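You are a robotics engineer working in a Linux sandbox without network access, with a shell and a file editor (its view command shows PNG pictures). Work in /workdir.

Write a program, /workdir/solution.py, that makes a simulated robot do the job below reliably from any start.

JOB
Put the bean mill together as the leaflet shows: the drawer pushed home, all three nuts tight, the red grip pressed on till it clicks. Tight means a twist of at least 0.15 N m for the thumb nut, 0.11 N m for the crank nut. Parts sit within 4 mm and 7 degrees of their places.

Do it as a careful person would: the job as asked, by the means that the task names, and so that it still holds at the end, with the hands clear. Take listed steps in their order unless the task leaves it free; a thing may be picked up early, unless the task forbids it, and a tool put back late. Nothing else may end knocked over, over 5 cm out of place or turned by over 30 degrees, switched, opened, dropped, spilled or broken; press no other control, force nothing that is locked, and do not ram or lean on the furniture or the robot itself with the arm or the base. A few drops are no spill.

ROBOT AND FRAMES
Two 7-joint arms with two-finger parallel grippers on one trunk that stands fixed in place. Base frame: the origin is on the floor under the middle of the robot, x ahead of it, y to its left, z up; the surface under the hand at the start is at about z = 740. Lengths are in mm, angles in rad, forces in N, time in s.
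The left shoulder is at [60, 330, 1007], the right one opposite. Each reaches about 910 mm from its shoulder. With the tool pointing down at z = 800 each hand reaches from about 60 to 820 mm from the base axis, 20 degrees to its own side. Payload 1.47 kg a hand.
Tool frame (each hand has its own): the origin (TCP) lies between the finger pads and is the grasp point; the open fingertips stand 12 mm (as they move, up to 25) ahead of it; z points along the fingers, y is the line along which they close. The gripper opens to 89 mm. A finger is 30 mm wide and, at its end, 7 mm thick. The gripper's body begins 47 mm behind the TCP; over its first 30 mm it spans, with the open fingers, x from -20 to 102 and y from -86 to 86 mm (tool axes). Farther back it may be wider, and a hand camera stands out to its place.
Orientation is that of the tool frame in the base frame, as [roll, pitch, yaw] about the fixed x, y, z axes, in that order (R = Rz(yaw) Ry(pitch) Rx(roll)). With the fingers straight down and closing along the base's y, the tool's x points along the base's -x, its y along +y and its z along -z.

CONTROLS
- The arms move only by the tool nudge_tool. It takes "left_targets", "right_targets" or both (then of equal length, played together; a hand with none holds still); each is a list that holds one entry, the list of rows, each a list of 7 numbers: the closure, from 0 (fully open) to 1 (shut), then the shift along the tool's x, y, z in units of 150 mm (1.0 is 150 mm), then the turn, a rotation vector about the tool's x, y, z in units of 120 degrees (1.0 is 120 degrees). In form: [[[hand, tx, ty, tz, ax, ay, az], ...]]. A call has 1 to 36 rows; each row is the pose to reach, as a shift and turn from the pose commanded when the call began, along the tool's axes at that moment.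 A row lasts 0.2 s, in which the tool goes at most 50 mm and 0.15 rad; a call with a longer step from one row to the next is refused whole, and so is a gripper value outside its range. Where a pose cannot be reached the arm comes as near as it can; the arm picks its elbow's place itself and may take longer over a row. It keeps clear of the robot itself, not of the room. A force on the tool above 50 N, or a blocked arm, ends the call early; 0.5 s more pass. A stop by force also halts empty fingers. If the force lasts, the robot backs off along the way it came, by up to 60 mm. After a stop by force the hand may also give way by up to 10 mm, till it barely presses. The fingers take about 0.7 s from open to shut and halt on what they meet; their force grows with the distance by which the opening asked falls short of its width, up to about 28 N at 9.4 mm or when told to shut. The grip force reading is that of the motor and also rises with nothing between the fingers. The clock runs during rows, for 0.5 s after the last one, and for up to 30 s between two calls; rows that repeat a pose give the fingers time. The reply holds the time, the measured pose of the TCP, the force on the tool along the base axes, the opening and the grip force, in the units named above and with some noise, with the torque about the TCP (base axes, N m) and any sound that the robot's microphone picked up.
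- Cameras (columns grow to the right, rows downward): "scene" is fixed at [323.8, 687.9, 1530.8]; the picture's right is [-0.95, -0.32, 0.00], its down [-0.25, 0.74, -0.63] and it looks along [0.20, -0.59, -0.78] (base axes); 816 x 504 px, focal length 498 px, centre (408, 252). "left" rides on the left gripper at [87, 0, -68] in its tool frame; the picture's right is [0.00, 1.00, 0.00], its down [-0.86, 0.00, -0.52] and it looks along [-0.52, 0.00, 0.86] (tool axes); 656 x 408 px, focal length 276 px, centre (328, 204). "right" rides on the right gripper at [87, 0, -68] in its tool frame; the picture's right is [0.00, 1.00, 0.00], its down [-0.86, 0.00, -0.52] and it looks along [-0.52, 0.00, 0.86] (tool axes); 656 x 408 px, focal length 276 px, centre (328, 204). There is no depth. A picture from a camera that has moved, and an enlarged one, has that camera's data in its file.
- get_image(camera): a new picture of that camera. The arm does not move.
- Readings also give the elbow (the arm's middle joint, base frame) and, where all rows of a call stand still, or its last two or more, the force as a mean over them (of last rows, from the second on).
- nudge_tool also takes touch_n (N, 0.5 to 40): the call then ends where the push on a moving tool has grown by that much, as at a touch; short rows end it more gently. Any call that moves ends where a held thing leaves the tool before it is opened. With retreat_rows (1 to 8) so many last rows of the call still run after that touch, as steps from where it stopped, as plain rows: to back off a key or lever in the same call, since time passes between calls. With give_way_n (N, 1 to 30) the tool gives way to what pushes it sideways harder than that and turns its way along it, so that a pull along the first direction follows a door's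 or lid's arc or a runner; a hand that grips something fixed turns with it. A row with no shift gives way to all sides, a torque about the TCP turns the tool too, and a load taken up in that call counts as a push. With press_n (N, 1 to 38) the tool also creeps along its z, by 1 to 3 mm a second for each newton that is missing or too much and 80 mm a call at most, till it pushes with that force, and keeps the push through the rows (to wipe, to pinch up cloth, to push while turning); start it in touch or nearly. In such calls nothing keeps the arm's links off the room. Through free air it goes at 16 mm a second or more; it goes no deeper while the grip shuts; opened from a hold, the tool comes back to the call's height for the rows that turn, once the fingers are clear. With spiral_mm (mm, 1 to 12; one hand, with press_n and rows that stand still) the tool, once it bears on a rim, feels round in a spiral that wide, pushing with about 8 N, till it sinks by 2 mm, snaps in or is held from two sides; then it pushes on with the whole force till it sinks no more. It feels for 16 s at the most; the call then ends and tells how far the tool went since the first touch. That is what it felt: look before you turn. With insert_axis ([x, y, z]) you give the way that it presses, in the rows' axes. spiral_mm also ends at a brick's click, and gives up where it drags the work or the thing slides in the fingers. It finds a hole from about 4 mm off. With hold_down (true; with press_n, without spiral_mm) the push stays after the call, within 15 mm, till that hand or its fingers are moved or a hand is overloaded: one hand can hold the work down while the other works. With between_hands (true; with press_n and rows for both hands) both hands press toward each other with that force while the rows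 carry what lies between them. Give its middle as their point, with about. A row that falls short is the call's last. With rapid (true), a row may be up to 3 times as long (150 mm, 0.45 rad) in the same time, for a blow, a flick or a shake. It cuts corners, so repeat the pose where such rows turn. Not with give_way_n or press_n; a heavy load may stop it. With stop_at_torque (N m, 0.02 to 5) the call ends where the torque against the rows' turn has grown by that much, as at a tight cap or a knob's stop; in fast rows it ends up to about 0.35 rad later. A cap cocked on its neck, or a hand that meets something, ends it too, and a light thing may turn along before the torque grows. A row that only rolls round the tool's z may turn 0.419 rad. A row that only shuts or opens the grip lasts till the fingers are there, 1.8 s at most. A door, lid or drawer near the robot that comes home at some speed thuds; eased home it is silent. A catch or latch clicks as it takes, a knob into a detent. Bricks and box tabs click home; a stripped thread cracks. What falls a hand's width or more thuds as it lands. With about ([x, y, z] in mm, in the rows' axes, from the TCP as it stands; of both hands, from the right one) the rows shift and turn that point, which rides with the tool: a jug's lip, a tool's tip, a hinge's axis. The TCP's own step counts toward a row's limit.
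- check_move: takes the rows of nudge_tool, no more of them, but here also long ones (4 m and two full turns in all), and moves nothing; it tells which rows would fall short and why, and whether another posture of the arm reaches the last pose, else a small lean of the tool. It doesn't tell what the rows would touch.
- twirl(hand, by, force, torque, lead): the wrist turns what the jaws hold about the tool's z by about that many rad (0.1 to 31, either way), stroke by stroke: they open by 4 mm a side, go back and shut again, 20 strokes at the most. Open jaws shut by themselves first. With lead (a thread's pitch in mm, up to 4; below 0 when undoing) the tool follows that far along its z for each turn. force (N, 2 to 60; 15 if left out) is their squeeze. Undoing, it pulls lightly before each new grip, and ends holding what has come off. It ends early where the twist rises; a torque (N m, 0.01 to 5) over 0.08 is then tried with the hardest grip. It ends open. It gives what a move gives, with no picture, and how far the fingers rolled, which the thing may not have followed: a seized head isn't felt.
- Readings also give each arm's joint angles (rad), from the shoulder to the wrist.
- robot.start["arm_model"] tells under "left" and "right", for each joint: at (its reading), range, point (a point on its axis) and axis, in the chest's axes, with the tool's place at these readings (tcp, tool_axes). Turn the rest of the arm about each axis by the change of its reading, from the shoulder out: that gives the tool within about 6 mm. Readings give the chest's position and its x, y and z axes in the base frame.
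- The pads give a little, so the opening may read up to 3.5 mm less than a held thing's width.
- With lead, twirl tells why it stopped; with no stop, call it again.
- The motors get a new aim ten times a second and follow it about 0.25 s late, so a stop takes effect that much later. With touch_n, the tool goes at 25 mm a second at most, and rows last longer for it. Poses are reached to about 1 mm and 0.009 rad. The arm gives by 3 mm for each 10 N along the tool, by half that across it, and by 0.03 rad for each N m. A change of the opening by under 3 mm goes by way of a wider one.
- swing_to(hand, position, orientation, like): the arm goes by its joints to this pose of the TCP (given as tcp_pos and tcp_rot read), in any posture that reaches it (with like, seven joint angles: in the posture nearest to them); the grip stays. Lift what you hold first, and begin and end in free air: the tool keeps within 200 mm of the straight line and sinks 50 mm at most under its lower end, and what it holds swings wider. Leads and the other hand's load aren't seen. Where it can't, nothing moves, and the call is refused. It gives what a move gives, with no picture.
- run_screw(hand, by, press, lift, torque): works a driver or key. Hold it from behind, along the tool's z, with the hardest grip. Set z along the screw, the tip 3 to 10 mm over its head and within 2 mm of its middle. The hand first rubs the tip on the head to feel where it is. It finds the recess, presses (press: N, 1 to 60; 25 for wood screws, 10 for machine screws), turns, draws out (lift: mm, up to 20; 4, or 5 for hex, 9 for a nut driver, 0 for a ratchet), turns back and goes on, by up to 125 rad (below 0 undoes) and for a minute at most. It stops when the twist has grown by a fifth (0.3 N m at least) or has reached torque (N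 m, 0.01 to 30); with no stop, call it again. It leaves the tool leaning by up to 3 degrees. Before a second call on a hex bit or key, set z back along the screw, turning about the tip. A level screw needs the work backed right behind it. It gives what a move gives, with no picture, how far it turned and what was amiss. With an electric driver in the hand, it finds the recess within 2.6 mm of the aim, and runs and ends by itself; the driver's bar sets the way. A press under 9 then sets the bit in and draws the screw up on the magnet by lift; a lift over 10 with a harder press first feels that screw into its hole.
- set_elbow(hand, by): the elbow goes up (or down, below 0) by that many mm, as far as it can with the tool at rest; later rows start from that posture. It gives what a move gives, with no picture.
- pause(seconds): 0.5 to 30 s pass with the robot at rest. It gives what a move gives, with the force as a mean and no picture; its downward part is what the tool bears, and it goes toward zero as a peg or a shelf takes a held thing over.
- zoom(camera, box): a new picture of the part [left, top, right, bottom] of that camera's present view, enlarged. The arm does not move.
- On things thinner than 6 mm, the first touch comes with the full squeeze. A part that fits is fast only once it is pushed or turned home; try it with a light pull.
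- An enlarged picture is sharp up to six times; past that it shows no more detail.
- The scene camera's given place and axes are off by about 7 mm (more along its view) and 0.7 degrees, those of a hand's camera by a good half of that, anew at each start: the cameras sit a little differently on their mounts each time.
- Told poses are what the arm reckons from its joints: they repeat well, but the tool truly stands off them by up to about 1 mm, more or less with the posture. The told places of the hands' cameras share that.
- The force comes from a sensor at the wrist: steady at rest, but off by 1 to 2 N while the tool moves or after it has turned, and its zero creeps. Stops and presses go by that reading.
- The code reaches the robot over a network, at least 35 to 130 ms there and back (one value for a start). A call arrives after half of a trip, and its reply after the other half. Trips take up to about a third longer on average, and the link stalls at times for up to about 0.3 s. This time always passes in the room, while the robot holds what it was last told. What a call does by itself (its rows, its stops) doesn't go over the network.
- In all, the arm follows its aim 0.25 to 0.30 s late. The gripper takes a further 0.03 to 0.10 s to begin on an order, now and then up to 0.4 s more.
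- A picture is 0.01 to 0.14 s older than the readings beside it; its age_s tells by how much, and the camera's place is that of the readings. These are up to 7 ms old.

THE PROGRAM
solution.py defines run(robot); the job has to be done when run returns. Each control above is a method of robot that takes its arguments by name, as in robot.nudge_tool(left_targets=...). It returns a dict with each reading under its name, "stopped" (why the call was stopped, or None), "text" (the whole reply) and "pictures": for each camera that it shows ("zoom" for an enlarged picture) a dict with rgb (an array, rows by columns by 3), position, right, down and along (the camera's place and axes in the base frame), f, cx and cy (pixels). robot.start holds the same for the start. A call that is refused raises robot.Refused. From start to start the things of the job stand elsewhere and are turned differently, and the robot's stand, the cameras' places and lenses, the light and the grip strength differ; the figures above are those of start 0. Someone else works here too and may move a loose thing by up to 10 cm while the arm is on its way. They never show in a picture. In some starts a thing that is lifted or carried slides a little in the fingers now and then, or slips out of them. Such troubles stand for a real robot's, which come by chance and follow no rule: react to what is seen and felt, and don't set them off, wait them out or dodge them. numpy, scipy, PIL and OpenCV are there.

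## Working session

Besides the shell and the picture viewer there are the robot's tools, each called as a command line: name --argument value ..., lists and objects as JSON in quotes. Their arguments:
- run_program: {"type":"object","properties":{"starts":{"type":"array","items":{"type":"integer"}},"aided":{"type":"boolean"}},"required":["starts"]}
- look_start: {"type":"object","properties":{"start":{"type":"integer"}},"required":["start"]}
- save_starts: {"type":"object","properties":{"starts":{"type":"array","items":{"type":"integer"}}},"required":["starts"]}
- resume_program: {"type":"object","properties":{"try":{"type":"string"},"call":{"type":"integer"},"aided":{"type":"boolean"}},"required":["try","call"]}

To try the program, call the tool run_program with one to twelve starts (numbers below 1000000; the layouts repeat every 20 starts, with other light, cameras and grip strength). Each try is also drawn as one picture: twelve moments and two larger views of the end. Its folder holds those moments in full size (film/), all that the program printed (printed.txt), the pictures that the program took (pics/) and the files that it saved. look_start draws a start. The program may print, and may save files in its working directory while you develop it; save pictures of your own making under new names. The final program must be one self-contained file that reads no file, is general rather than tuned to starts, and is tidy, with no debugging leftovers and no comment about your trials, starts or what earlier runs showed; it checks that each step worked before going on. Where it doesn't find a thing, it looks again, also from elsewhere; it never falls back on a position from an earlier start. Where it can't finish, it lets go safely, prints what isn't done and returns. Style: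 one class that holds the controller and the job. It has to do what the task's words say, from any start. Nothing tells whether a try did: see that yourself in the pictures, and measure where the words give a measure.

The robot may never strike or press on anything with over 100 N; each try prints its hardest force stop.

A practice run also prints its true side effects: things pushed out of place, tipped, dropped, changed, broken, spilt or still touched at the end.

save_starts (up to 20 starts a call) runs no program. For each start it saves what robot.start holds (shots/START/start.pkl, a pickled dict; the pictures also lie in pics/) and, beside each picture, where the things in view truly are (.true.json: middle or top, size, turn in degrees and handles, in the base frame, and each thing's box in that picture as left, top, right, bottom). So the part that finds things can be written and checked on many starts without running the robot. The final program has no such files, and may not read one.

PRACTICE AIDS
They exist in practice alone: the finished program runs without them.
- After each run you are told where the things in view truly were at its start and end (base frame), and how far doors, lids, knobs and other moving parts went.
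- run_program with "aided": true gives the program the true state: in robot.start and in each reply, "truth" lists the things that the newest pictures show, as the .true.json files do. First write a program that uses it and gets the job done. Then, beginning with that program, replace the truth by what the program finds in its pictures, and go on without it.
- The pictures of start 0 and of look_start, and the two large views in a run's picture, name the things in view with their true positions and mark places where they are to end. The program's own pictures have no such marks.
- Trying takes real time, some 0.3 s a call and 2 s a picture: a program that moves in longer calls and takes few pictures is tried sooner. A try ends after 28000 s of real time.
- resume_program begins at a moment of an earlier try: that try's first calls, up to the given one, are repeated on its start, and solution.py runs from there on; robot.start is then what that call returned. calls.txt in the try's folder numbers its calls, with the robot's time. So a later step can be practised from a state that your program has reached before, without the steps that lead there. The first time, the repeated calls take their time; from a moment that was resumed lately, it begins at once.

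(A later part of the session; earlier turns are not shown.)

View /workdir/pics/m.png

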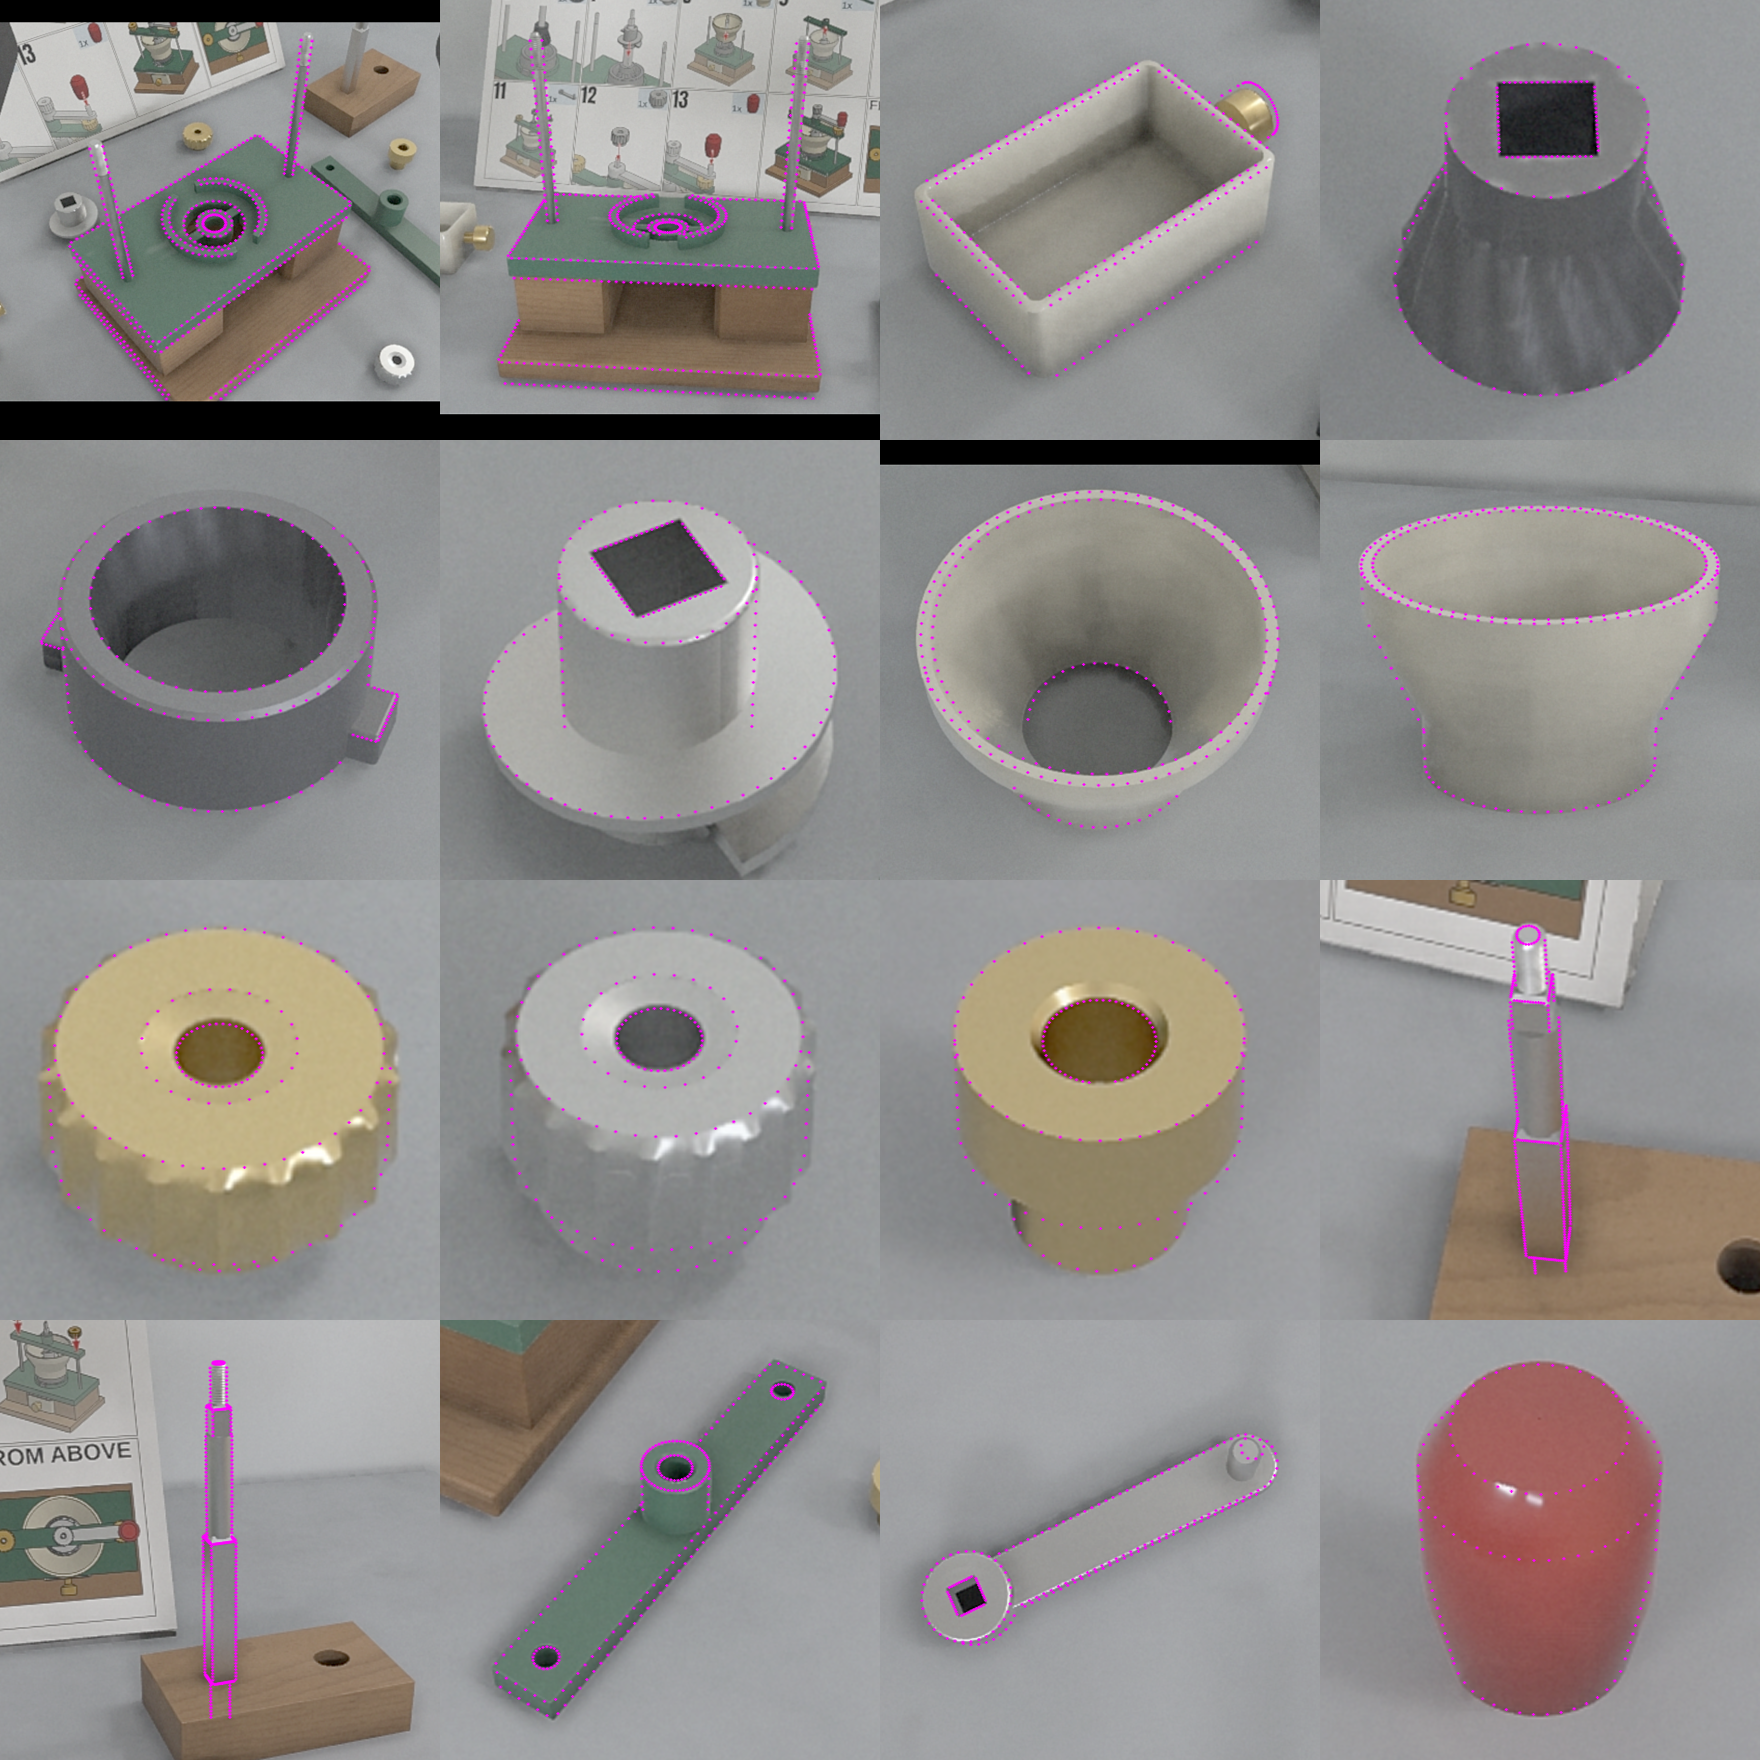

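View /workdir/pics/m2.png

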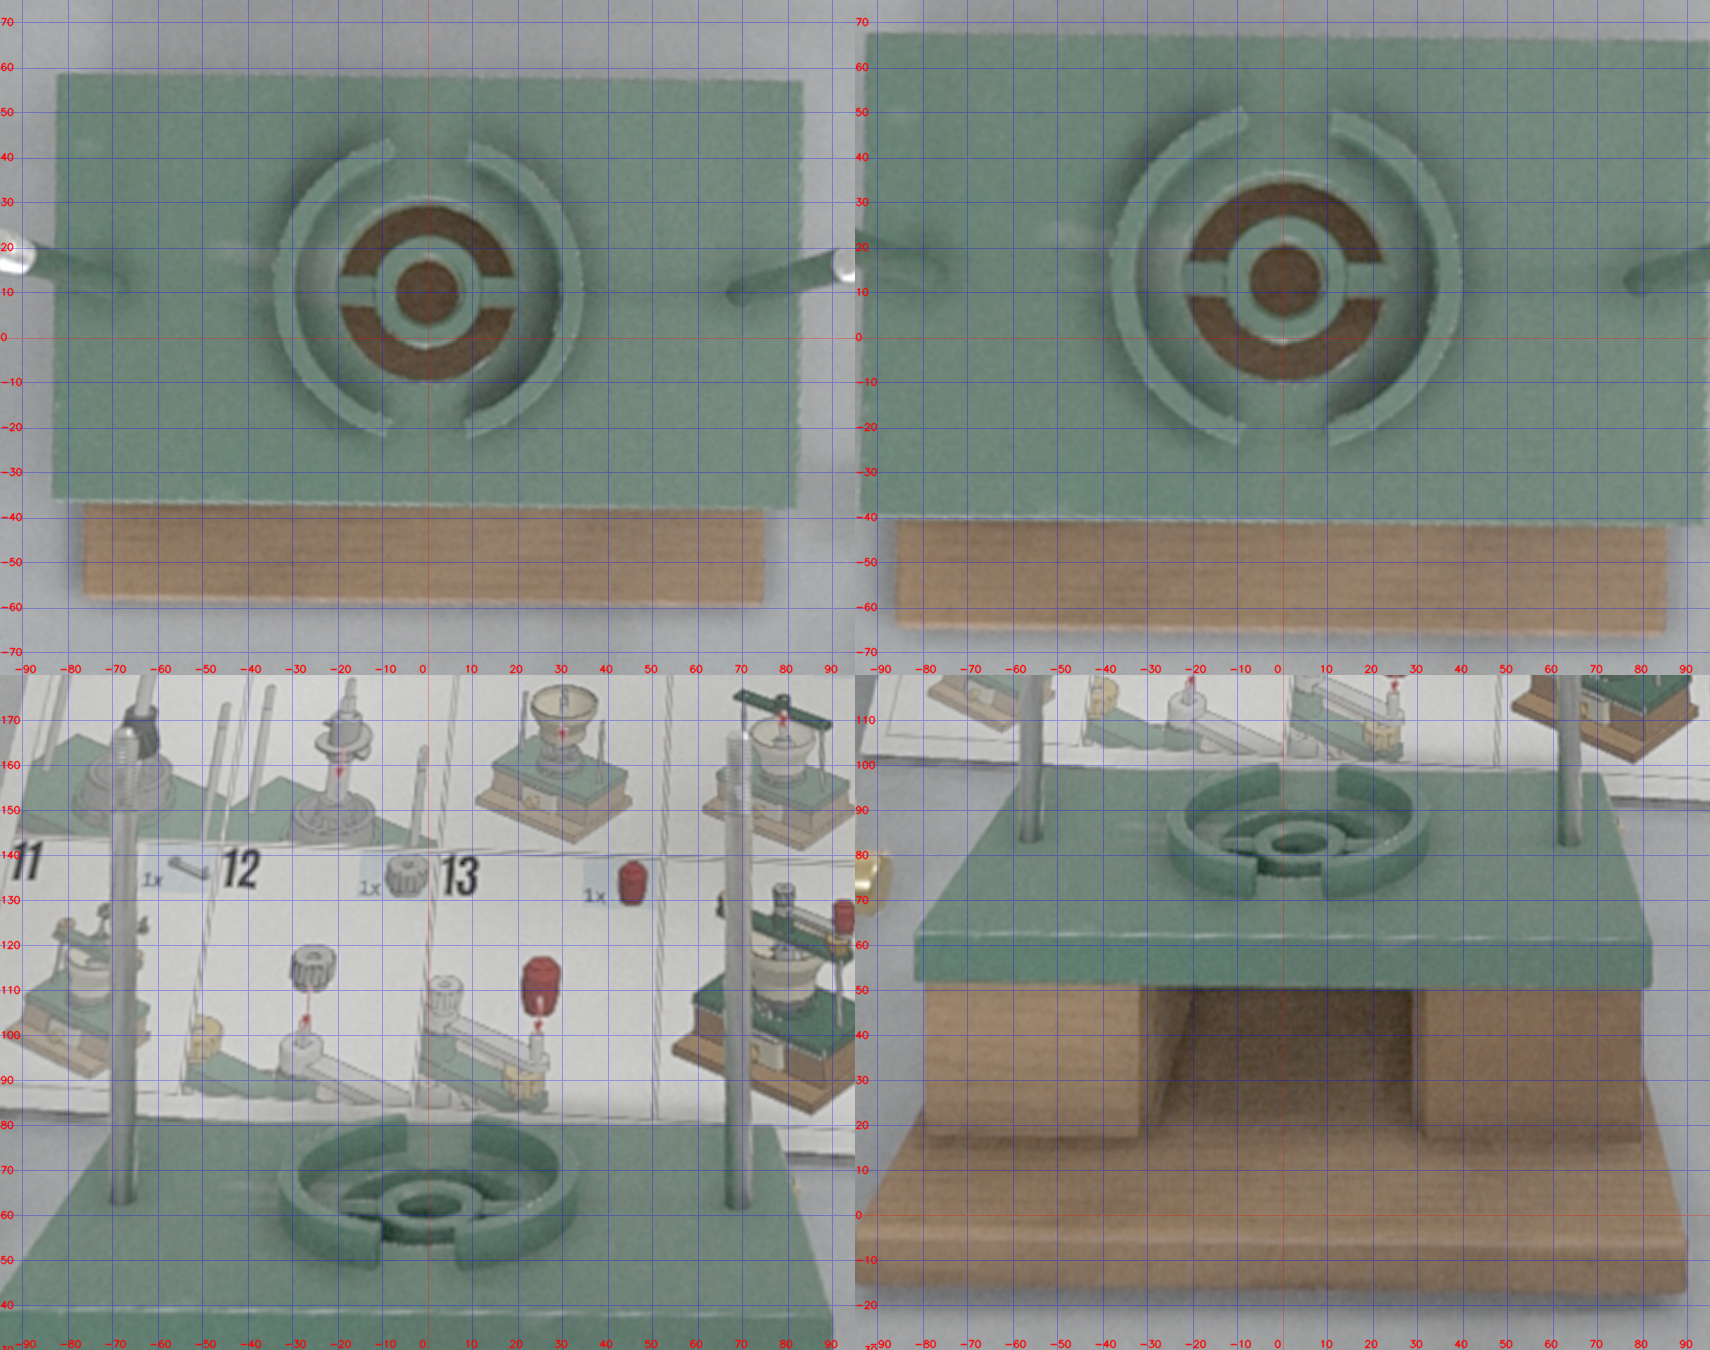

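```bash
cd /workdir && ls && wc -l src/*.py dev/*.py && ls runs && ls runs/009_start1 && ls runs/009_start1/pics | head -70 && cat runs/009_start1/calls.txt | head -30
```

```text
__pycache__
build.sh
dev
pics
runs
shots
solution.py
src
start0
  218 src/a_geom.py
  114 src/b_parts.py
  150 src/c_vision.py
   46 src/d_arm.py
  175 src/e_ctl.py
   49 dev/ba.py
   37 dev/base.py
   38 dev/collect.py
    8 dev/devtail.py
   10 dev/l4.py
   28 dev/lib.py
   18 dev/mont.py
   21 dev/rect.py
   15 dev/t1.py
   17 dev/t2.py
  944 total
002_start1
003_start1
004_start1
005_start1
006_start1
007_start1
008_start1
009_start1
009_start2
calls.txt
film
film.png
log.pkl
pics
printed.txt
solution.py
000_left.json
000_left.png
000_right.json
000_right.png
000_scene.json
000_scene.png
008_left.json
008_left.png
009_zoom.json
009_zoom.png
010_zoom.json
010_zoom.png
013_left.json
013_left.png
014_zoom.json
014_zoom.png
015_zoom.json
015_zoom.png
017_left.json
017_left.png
018_zoom.json
018_zoom.png
019_zoom.json
019_zoom.png
022_left.json
022_left.png
023_zoom.json
023_zoom.png
024_zoom.json
024_zoom.png
029_zoom.json
029_zoom.png
030_zoom.json
030_zoom.png
033_zoom.json
033_zoom.png
037_zoom.json
037_zoom.png
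041_zoom.json
041_zoom.png
044_zoom.json
044_zoom.png
048_zoom.json
048_zoom.png
052_zoom.json
052_zoom.png
055_zoom.json
055_zoom.png
059_zoom.json
059_zoom.png
063_zoom.json
063_zoom.png
066_zoom.json
066_zoom.png
070_zoom.json
070_zoom.png
074_right.json
074_right.png
075_zoom.json
075_zoom.png
076_zoom.json
076_zoom.png
079_right.json
079_right.png
080_zoom.json
080_zoom.png
081_zoom.json
081_zoom.png
083_right.json
083_right.png
1 2.3 s nudge_tool
2 5.5 s nudge_tool
3 9.2 s swing_to
4 13.7 s swing_to
5 15.8 s nudge_tool
6 15.9 s get_image
7 16.1 s zoom
8 16.2 s zoom
9 18.9 s nudge_tool
10 19.1 s get_image
11 19.2 s zoom
12 19.4 s zoom
13 22.1 s nudge_tool
14 22.2 s get_image
15 22.4 s zoom
16 22.6 s zoom
17 25.3 s nudge_tool
18 25.4 s get_image
19 25.6 s zoom
20 25.7 s zoom
21 28.8 s nudge_tool
22 29.7 s nudge_tool
23 30.8 s pause
24 31.0 s zoom
25 31.1 s zoom
26 32.4 s nudge_tool
27 33.5 s pause
28 33.7 s zoom
29 35.0 s nudge_tool
30 36.1 s pause
```

```bash
cd /workdir && cat src/a_geom.py src/b_parts.py
```

```text
"""Assembles the bean mill with two arms.

Lengths are in mm and angles in rad. A pose is a 4 x 4 matrix. The parts are found, measured and
checked by fitting the edges of their shapes to pictures from the hand cameras.
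"""
from types import SimpleNamespace

import cv2
import numpy as np
from scipy.spatial import cKDTree
from scipy.spatial.transform import Rotation

PI = np.pi
HANDS = ("left", "right")


# ---------------------------------------------------------------------------------------- poses

def at(x=0.0, y=0.0, z=0.0, yaw=0.0):
    """Upright pose at a place."""
    c, s = np.cos(yaw), np.sin(yaw)
    return np.array([[c, -s, 0, x], [s, c, 0, y], [0, 0, 1, z], [0, 0, 0, 1]], float)


def turn(x=0.0, y=0.0, z=0.0):
    """Pure turn by a rotation vector."""
    pose = np.eye(4)
    pose[:3, :3] = Rotation.from_rotvec([x, y, z]).as_matrix()
    return pose


def inverse(pose):
    return np.linalg.inv(pose)


def carry(pose, points):
    """Points given in a pose's frame, in the frame above it."""
    return np.asarray(points, float) @ pose[:3, :3].T + pose[:3, 3]


def raised(pose, height):
    return at(z=height) @ pose


def nudged(pose, shift, spin=(0, 0, 0)):
    """Pose shifted and turned about its own origin, along the axes of the frame above it."""
    moved = turn(*spin) @ pose
    moved[:3, 3] = pose[:3, 3] + shift
    return moved


def difference(start, end):
    """Shift and rotation vector that lead from one pose to another."""
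    return end[:3, 3] - start[:3, 3], Rotation.from_matrix(end[:3, :3] @ start[:3, :3].T).as_rotvec()


def yaw_of(pose):
    return np.arctan2(pose[1, 0], pose[0, 0])


def lean_of(pose):
    return np.arccos(np.clip(pose[2, 2], -1, 1))


def wrapped(angle, period=2 * PI):
    return (angle + period / 2) % period - period / 2


def length(vectors):
    return np.linalg.norm(vectors, axis=-1)


def unit(vectors):
    return vectors / (length(vectors)[..., None] + 1e-12)


DOWN = turn(y=PI)


# --------------------------------------------------------------------------------------- shapes

def box(x0, x1, y0, y1, z0, z1):
    return SimpleNamespace(profile=None, pose=np.eye(4), low=np.minimum([x0, y0, z0], [x1, y1, z1]),
                           high=np.maximum([x0, y0, z0], [x1, y1, z1]))


def lathe(outside, inside=(), pose=np.eye(4), outlined=True):
    """Solid of revolution. Both profiles list (radius, height) from the bottom up."""
    inside = list(inside) or [(0, outside[0][1]), (0, outside[-1][1])]
    profile = np.array(list(outside) + inside[::-1] + [outside[0]], float)
    return SimpleNamespace(profile=profile, pose=pose, outside=np.array(outside if outlined else [], float))


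def arc(radius, z, x=0.0, start=0.0, end=2 * PI, rise=0.0):
    share = np.linspace(0, 1, 181)
    angle = start + share * (end - start)
    return np.c_[x + radius * np.cos(angle), radius * np.sin(angle), z + rise * share]


def rectangle(x0, x1, y0, y1, z, corner=0.5):
    """The four sides of a level rectangle, without its corners."""
    return ([[(x0 + corner, y, z), (x1 - corner, y, z)] for y in (y0, y1)]
            + [[(x, y0 + corner, z), (x, y1 - corner, z)] for x in (x0, x1)])


def square(side, z):
    return rectangle(-side / 2, side / 2, -side / 2, side / 2, z)


def uprights(x0, x1, y0, y1, z0, z1):
    return [[(x, y, z0), (x, y, z1)] for x in (x0, x1) for y in (y0, y1)]


def along_curves(curves, step):
    """Evenly spaced points on polylines, with their tangents."""
    points, tangents = [np.empty((0, 3))], [np.empty((0, 3))]
    for curve in curves:
        curve = np.asarray(curve, float)
        run = np.r_[0, np.cumsum(length(np.diff(curve, axis=0)))]
        count = max(1, round(run[-1] / step))
        spots = (np.arange(count) + 0.5) * run[-1] / count
        piece = np.searchsorted(run, spots) - 1
        tangents.append(unit(curve[piece + 1] - curve[piece]))
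        points.append(curve[piece] + tangents[-1] * (spots - run[piece])[:, None])
    return np.vstack(points), np.vstack(tangents)


def surface(solid, step):
    """Points spread over the surface of a solid."""
    if solid.profile is None:
        ticks = [np.linspace(a, b, int((b - a) / step) + 2) for a, b in zip(solid.low, solid.high)]
        grid = np.stack(np.meshgrid(*ticks), -1).reshape(-1, 3)
        return grid[((grid == solid.low) | (grid == solid.high)).any(1)]
    rings = []
    for a, b in zip(solid.profile, solid.profile[1:]):
        for radius, z in np.linspace(a, b, int(length(b - a) / step) + 1, endpoint=False):
            angle = np.linspace(0, 2 * PI, int(2 * PI * radius / step) + 3, endpoint=False)
            rings.append(np.c_[radius * np.cos(angle), radius * np.sin(angle), np.full(len(angle), z)])
    return carry(solid.pose, np.vstack(rings))


def shape(solids, edges, step, marks=(), colour=None, symmetry=0.0):
    """A thing's solids and sharp edges. Marks are edges that count threefold.

    The symmetry is the least turn about z that leaves the thing as it is, 0 for a round one.
    """
    plain, marked = along_curves(edges, step), along_curves(marks, step / 3)
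    cloud = np.vstack([surface(solid, 4.0) for solid in solids])
    middle = (cloud.min(0) + cloud.max(0)) / 2
    return SimpleNamespace(solids=solids, step=step, colour=colour, symmetry=symmetry, cloud=cloud,
                           points=np.vstack([plain[0], marked[0]]), tangents=np.vstack([plain[1], marked[1]]),
                           middle=middle, radius=length(cloud - middle).max(), height=cloud[:, 2].max())


def outline(solid, eye):
    """The lines on a solid of revolution that form its outline as seen from a point."""
    x, y, z = carry(inverse(solid.pose), eye)
    lines = []
    for (r0, z0), (r1, z1) in zip(solid.outside, solid.outside[1:]):
        if z1 - z0 > 2:
            cosine = (r0 + (z - z0) * (r1 - r0) / (z1 - z0)) / (np.hypot(x, y) + 1e-9)
            for side in (-1, 1) if abs(cosine) < 0.95 else ():
                angle = np.arctan2(y, x) + side * np.arccos(cosine)
                lines.append(carry(solid.pose @ at(yaw=angle), [(r0, 0, z0), (r1, 0, z1)]))
    return lines


def hides(solid, points, eye, slack=0.7):
    """Which points a solid hides from the eye."""
    local = inverse(solid.pose)
    points, eye = carry(local, points), carry(local, eye)
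    far, rays = length(eye - points), unit(eye - points) + 1e-9
    if solid.profile is None:
        a, b = (solid.low + 0.05 - points) / rays, (solid.high - 0.05 - points) / rays
        return np.maximum(np.minimum(a, b).max(1), slack) < np.minimum(np.maximum(a, b).min(1), far)
    hidden = np.zeros(len(points), bool)
    for (r0, z0), (r1, z1) in zip(solid.profile, solid.profile[1:]):
        if z0 == z1:
            run = (z0 - points[:, 2]) / rays[:, 2]
            radius = length(points[:, :2] + run[:, None] * rays[:, :2])
            hidden |= (run > slack) & (run < far) & ((radius - r0) * (radius - r1) < 0)
        elif r0 or r1:
            slope = (r1 - r0) / (z1 - z0)
            radius, growth = r0 + slope * (points[:, 2] - z0), slope * rays[:, 2]
            a = (rays[:, :2] ** 2).sum(1) - growth ** 2
            b = (points[:, :2] * rays[:, :2]).sum(1) - radius * growth
            root = b * b - a * ((points[:, :2] ** 2).sum(1) - radius ** 2)
            for sign in (-1, 1):
                run = (sign * np.sqrt(np.abs(root)) - b) / a
                z = points[:, 2] + run * rays[:, 2]
                hidden |= (root > 0) & (run > slack) & (run < far) & ((z - z0) * (z - z1) < 0)
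    return hidden


def in_sight(points, eye, things):
    """Which points none of the (shape, pose) things hides from the eye."""
    seen = np.ones(len(points), bool)
    rays = unit(points - eye)
    for form, pose in things:
        near = seen & (length(np.cross(carry(pose, form.middle) - eye, rays)) < form.radius + 1)
        if near.any():
            local = inverse(pose)
            spots, origin = carry(local, points[near]), carry(local, eye)
            seen[near] = ~np.any([hides(solid, spots, origin) for solid in form.solids], axis=0)
    return seen


def visible_edges(form, pose, eye, others=()):
    """Edge points and tangents of a shape, in its own frame, that can be seen from the eye."""
    local_eye = carry(inverse(pose), eye)
    rims = [line for solid in form.solids if solid.profile is not None for line in outline(solid, local_eye)]
    rim_points, rim_tangents = along_curves(rims, form.step)
    points, tangents = np.vstack([form.points, rim_points]), np.vstack([form.tangents, rim_tangents])
    seen = length(np.cross(tangents, unit(local_eye - points))) > 0.3
    seen &= in_sight(carry(pose, points), eye, [(form, pose), *others])
    return points[seen], tangents[seen]


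# ------------------------------------------------------------------------------------ the parts

POST = 68.0
CRANK_ARM = 78.0
KNOB = at(0, -43, 19) @ turn(x=PI / 2)


def nut_shape(radius, height, colour):
    body = lathe([(9, 0), (9, 5), (radius, 5), (radius, height - 1), (radius - 0.5, height)],
                 [(3.2, 0), (3.2, height - 1), (5.8, height)])
    return shape([body], [arc(radius - 0.5, height), arc(radius, 5), arc(9, 0), arc(5.8, height)], 1.5,
                 [arc(3.2, height - 1)], colour)


SHAPES = {
    "stand": shape(
        [box(-85, 85, -75, 55, 0, 14), box(-80, -29, -45, 45, 14, 50), box(29, 80, -45, 45, 14, 50),
         box(-82, 82, -47, 47, 50, 62), lathe([(33.5, 62), (33.5, 70)], [(29, 62), (29, 70)], outlined=False)]
        + [lathe([(3, 62), (3, 166)], pose=at(x)) for x in (-POST, POST)],
        rectangle(-82, 82, -47, 47, 62) + rectangle(-82, 82, -47, 47, 50) + rectangle(-85, 85, -75, 55, 14)
        + rectangle(-85, 85, -75, 55, 0) + [arc(20, 62), arc(11.5, 62)]
        + [arc(r, 70, 0, a - 1.25, a + 1.25) for r in (29, 33.5) for a in (0, PI)],
        4.0, [arc(7.5, 62)], "green", 2 * PI),
    "block": shape(
        [box(-26, 74, -30, 30, 0, 24)],
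        rectangle(-26, 74, -30, 30, 24) + rectangle(-26, 74, -30, 30, 0) + uprights(-26, 74, -30, 30, 0, 24),
        4.0, [arc(7.5, 24, 50)], "wood", 2 * PI),
    "drawer": shape(
        [box(-28, 28, -43, 43, 0, 2.5), box(-28, -25.4, -43, 43, 0, 32), box(25.4, 28, -43, 43, 0, 32),
         box(-28, 28, -43, -40.4, 0, 32), box(-28, 28, 40.4, 43, 0, 32),
         lathe([(4, 0), (4, 6), (9, 9), (9, 19)], pose=KNOB)],
        rectangle(-28, 28, -43, 43, 32, 4) + rectangle(-25.4, 25.4, -40.4, 40.4, 32, 3)
        + rectangle(-28, 28, -43, 43, 0.5, 4),
        3.0, [carry(KNOB, arc(9, 19))], "cream", 2 * PI),
    "bush": shape(
        [lathe([(6, 0), (7, 1.2), (7, 11), (11, 11), (11, 21)], [(4.3, 0), (4.3, 20), (5.2, 21)])],
        [arc(11, 21), arc(11, 11), arc(7, 1.2)], 1.5, [arc(4.3, 20)], "brass"),
    "ring burr": shape(
        [lathe([(27.8, 0), (27.8, 25), (27, 26)], [(20, 0), (22.4, 26)]),
         box(-6, 6, 27, 33, 0, 7), box(-6, 6, -33, -27, 0, 7)],
        [arc(27.8, 25), arc(22.4, 26), arc(27.8, 0)], 2.5,
        [[(-6, 28 * s, 7), (-6, 33 * s, 7), (6, 33 * s, 7), (6, 28 * s, 7)] for s in (-1, 1)], "dark", PI),
    "spindle": shape(
        [lathe([(4, 0), (4, 20)]), box(-5, 5, -5, 5, 20, 81), lathe([(4.8, 81), (4.8, 121.5)]),
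         box(-3.5, 3.5, -3.5, 3.5, 121.5, 131.5), lathe([(2.9, 131.5), (2.9, 146), (2, 147)])],
        uprights(-5, 5, -5, 5, 20, 81) + uprights(-3.5, 3.5, -3.5, 3.5, 121.5, 131.5), 1.5,
        square(10, 81) + square(10, 20) + square(7, 131.5) + [arc(2, 147)], "steel", PI / 2),
    "cone burr": shape(
        [lathe([(16.8, 0), (11, 18), (11, 28)], [(5.35, 0), (5.35, 28)])],
        [arc(16.8, 0), arc(11, 28)], 1.8, square(10.7, 28), "dark", PI / 2),
    "auger": shape(
        [lathe([(10.3, 0), (10.3, 32)], [(5.35, 0), (5.35, 32)]), lathe([(18.5, 1), (18.5, 8)], outlined=False)],
        [arc(10.3, 31.7), arc(19, 22, 0, PI, -PI, -13)], 1.8, square(10.7, 32), "steel", PI / 2),
    "hopper": shape(
        [lathe([(32, 0), (32, 12), (47, 46), (47, 58)], [(28.5, 0), (28.5, 6), (22, 6), (22, 9), (44, 47), (44, 58)])],
        [arc(47, 58), arc(44, 58), arc(32, 0), arc(22, 7)], 3.5, (), "cream"),
    "bridge": shape(
        [box(-80, 80, -11, 11, 0, 8), lathe([(10.5, 8), (10.5, 30)], [(5.3, 8), (5.3, 29), (6.3, 30)])],
        rectangle(-80, 80, -11, 11, 8) + rectangle(-80, 80, -11, 11, 0), 3.5,
        [arc(10.5, 30), arc(5.3, 29), arc(3.9, 8, -POST), arc(3.9, 8, POST)], "green", PI),
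    "thumb nut": nut_shape(12.7, 15, "brass"),
    "crank": shape(
        [lathe([(11, 0), (11, 12)], [(3.8, 0), (3.8, 12)]), box(9, 84, -7, 7, 0, 6),
         lathe([(3.8, 6), (3.8, 23), (2.8, 24)], pose=at(CRANK_ARM))],
        [arc(11, 12), arc(11, 0), arc(7.5, 6, CRANK_ARM, -PI / 2, PI / 2), arc(2.8, 24, CRANK_ARM)]
        + [[(10, 7 * s, z), (CRANK_ARM, 7.5 * s, z)] for s in (-1, 1) for z in (0, 6)],
        2.0, square(7.6, 12), "steel", 2 * PI),
    "crank nut": nut_shape(11.2, 17, "steel"),
    "grip": shape(
        [lathe([(9.5, 0), (12.2, 16), (12.4, 28), (9, 34)])], [arc(9, 34), arc(9.5, 0), arc(12.4, 28)], 1.5, (), "red"),
}


# ---------------------------------------------------------------------------------- the gripper

FULLY_OPEN = 88.9


def fingertip(opening):
    """How far the fingertips stand ahead of the TCP: the fingers swing on 55 mm links."""
    return np.sqrt(55 ** 2 - (opening / 2 - 8.985) ** 2) - 29.84


def finger_shape(opening):
    """Both fingers, with the edges that the hand's own camera sees against the background."""
    tip, face = fingertip(opening), opening / 2
    solids, edges = [], []
    for s in (-1, 1):
        solids += [box(-15, 15, s * face, s * (face + 2), tip - 38, tip - 1),
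                   box(-16, 16, s * (face + 2), s * (face + 6), tip - 39, tip),
                   box(-8, 8, s * (face + 6), s * (face + 13), tip - 45, tip - 8)]
        edges += [[(-15, s * face, tip - 34), (-15, s * face, tip - 5)],
                  [(-11, s * face, tip - 1), (11, s * face, tip - 1)],
                  [(8, s * (face + 13), tip - 30), (8, s * (face + 13), tip - 14)],
                  [(16, s * (face + 6), tip - 12), (16, s * (face + 6), tip - 4)]]
    return shape(solids, edges, 0.7)


def hand_gap(pose, opening, cloud):
    """Least distance between a hand and a cloud of points, counted up to 40 mm."""
    tip, face = fingertip(opening), opening / 2
    boxes = np.array([
        (-16, 16, face, face + 6, tip - 39, tip), (-8, 8, face + 6, face + 13, tip - 45, tip - 8),
        (-16, 16, face + 2, face + 17, -47, tip - 38), (-11, 11, face + 10, face + 32, -60, tip - 46),
        (-7, 7, face + 28, 53 + 0.42 * opening, -90, tip - 56), (-24, 29, -1, 53, -80, -47),
        (-38, 38, -1, 53, -290, -80), (72, 110, -1, 14, -102, -64), (30, 80, -1, 6, -130, -85),
        (-58, -30, -1, 20, -122, -79)], np.float32)
    local = ((cloud - pose[:3, 3]) @ pose[:3, :3]).astype(np.float32)
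    local[:, 1] = np.abs(local[:, 1])
    local = local[((local > (-98, -1, -330)) & (local < (150, 130, tip + 40))).all(1), None]
    outside = np.maximum(np.maximum(boxes[:, 0::2] - local, local - boxes[:, 1::2]), 0)
    return float(np.sqrt(np.einsum("ijk,ijk->ij", outside, outside).min(initial=1600)))
```

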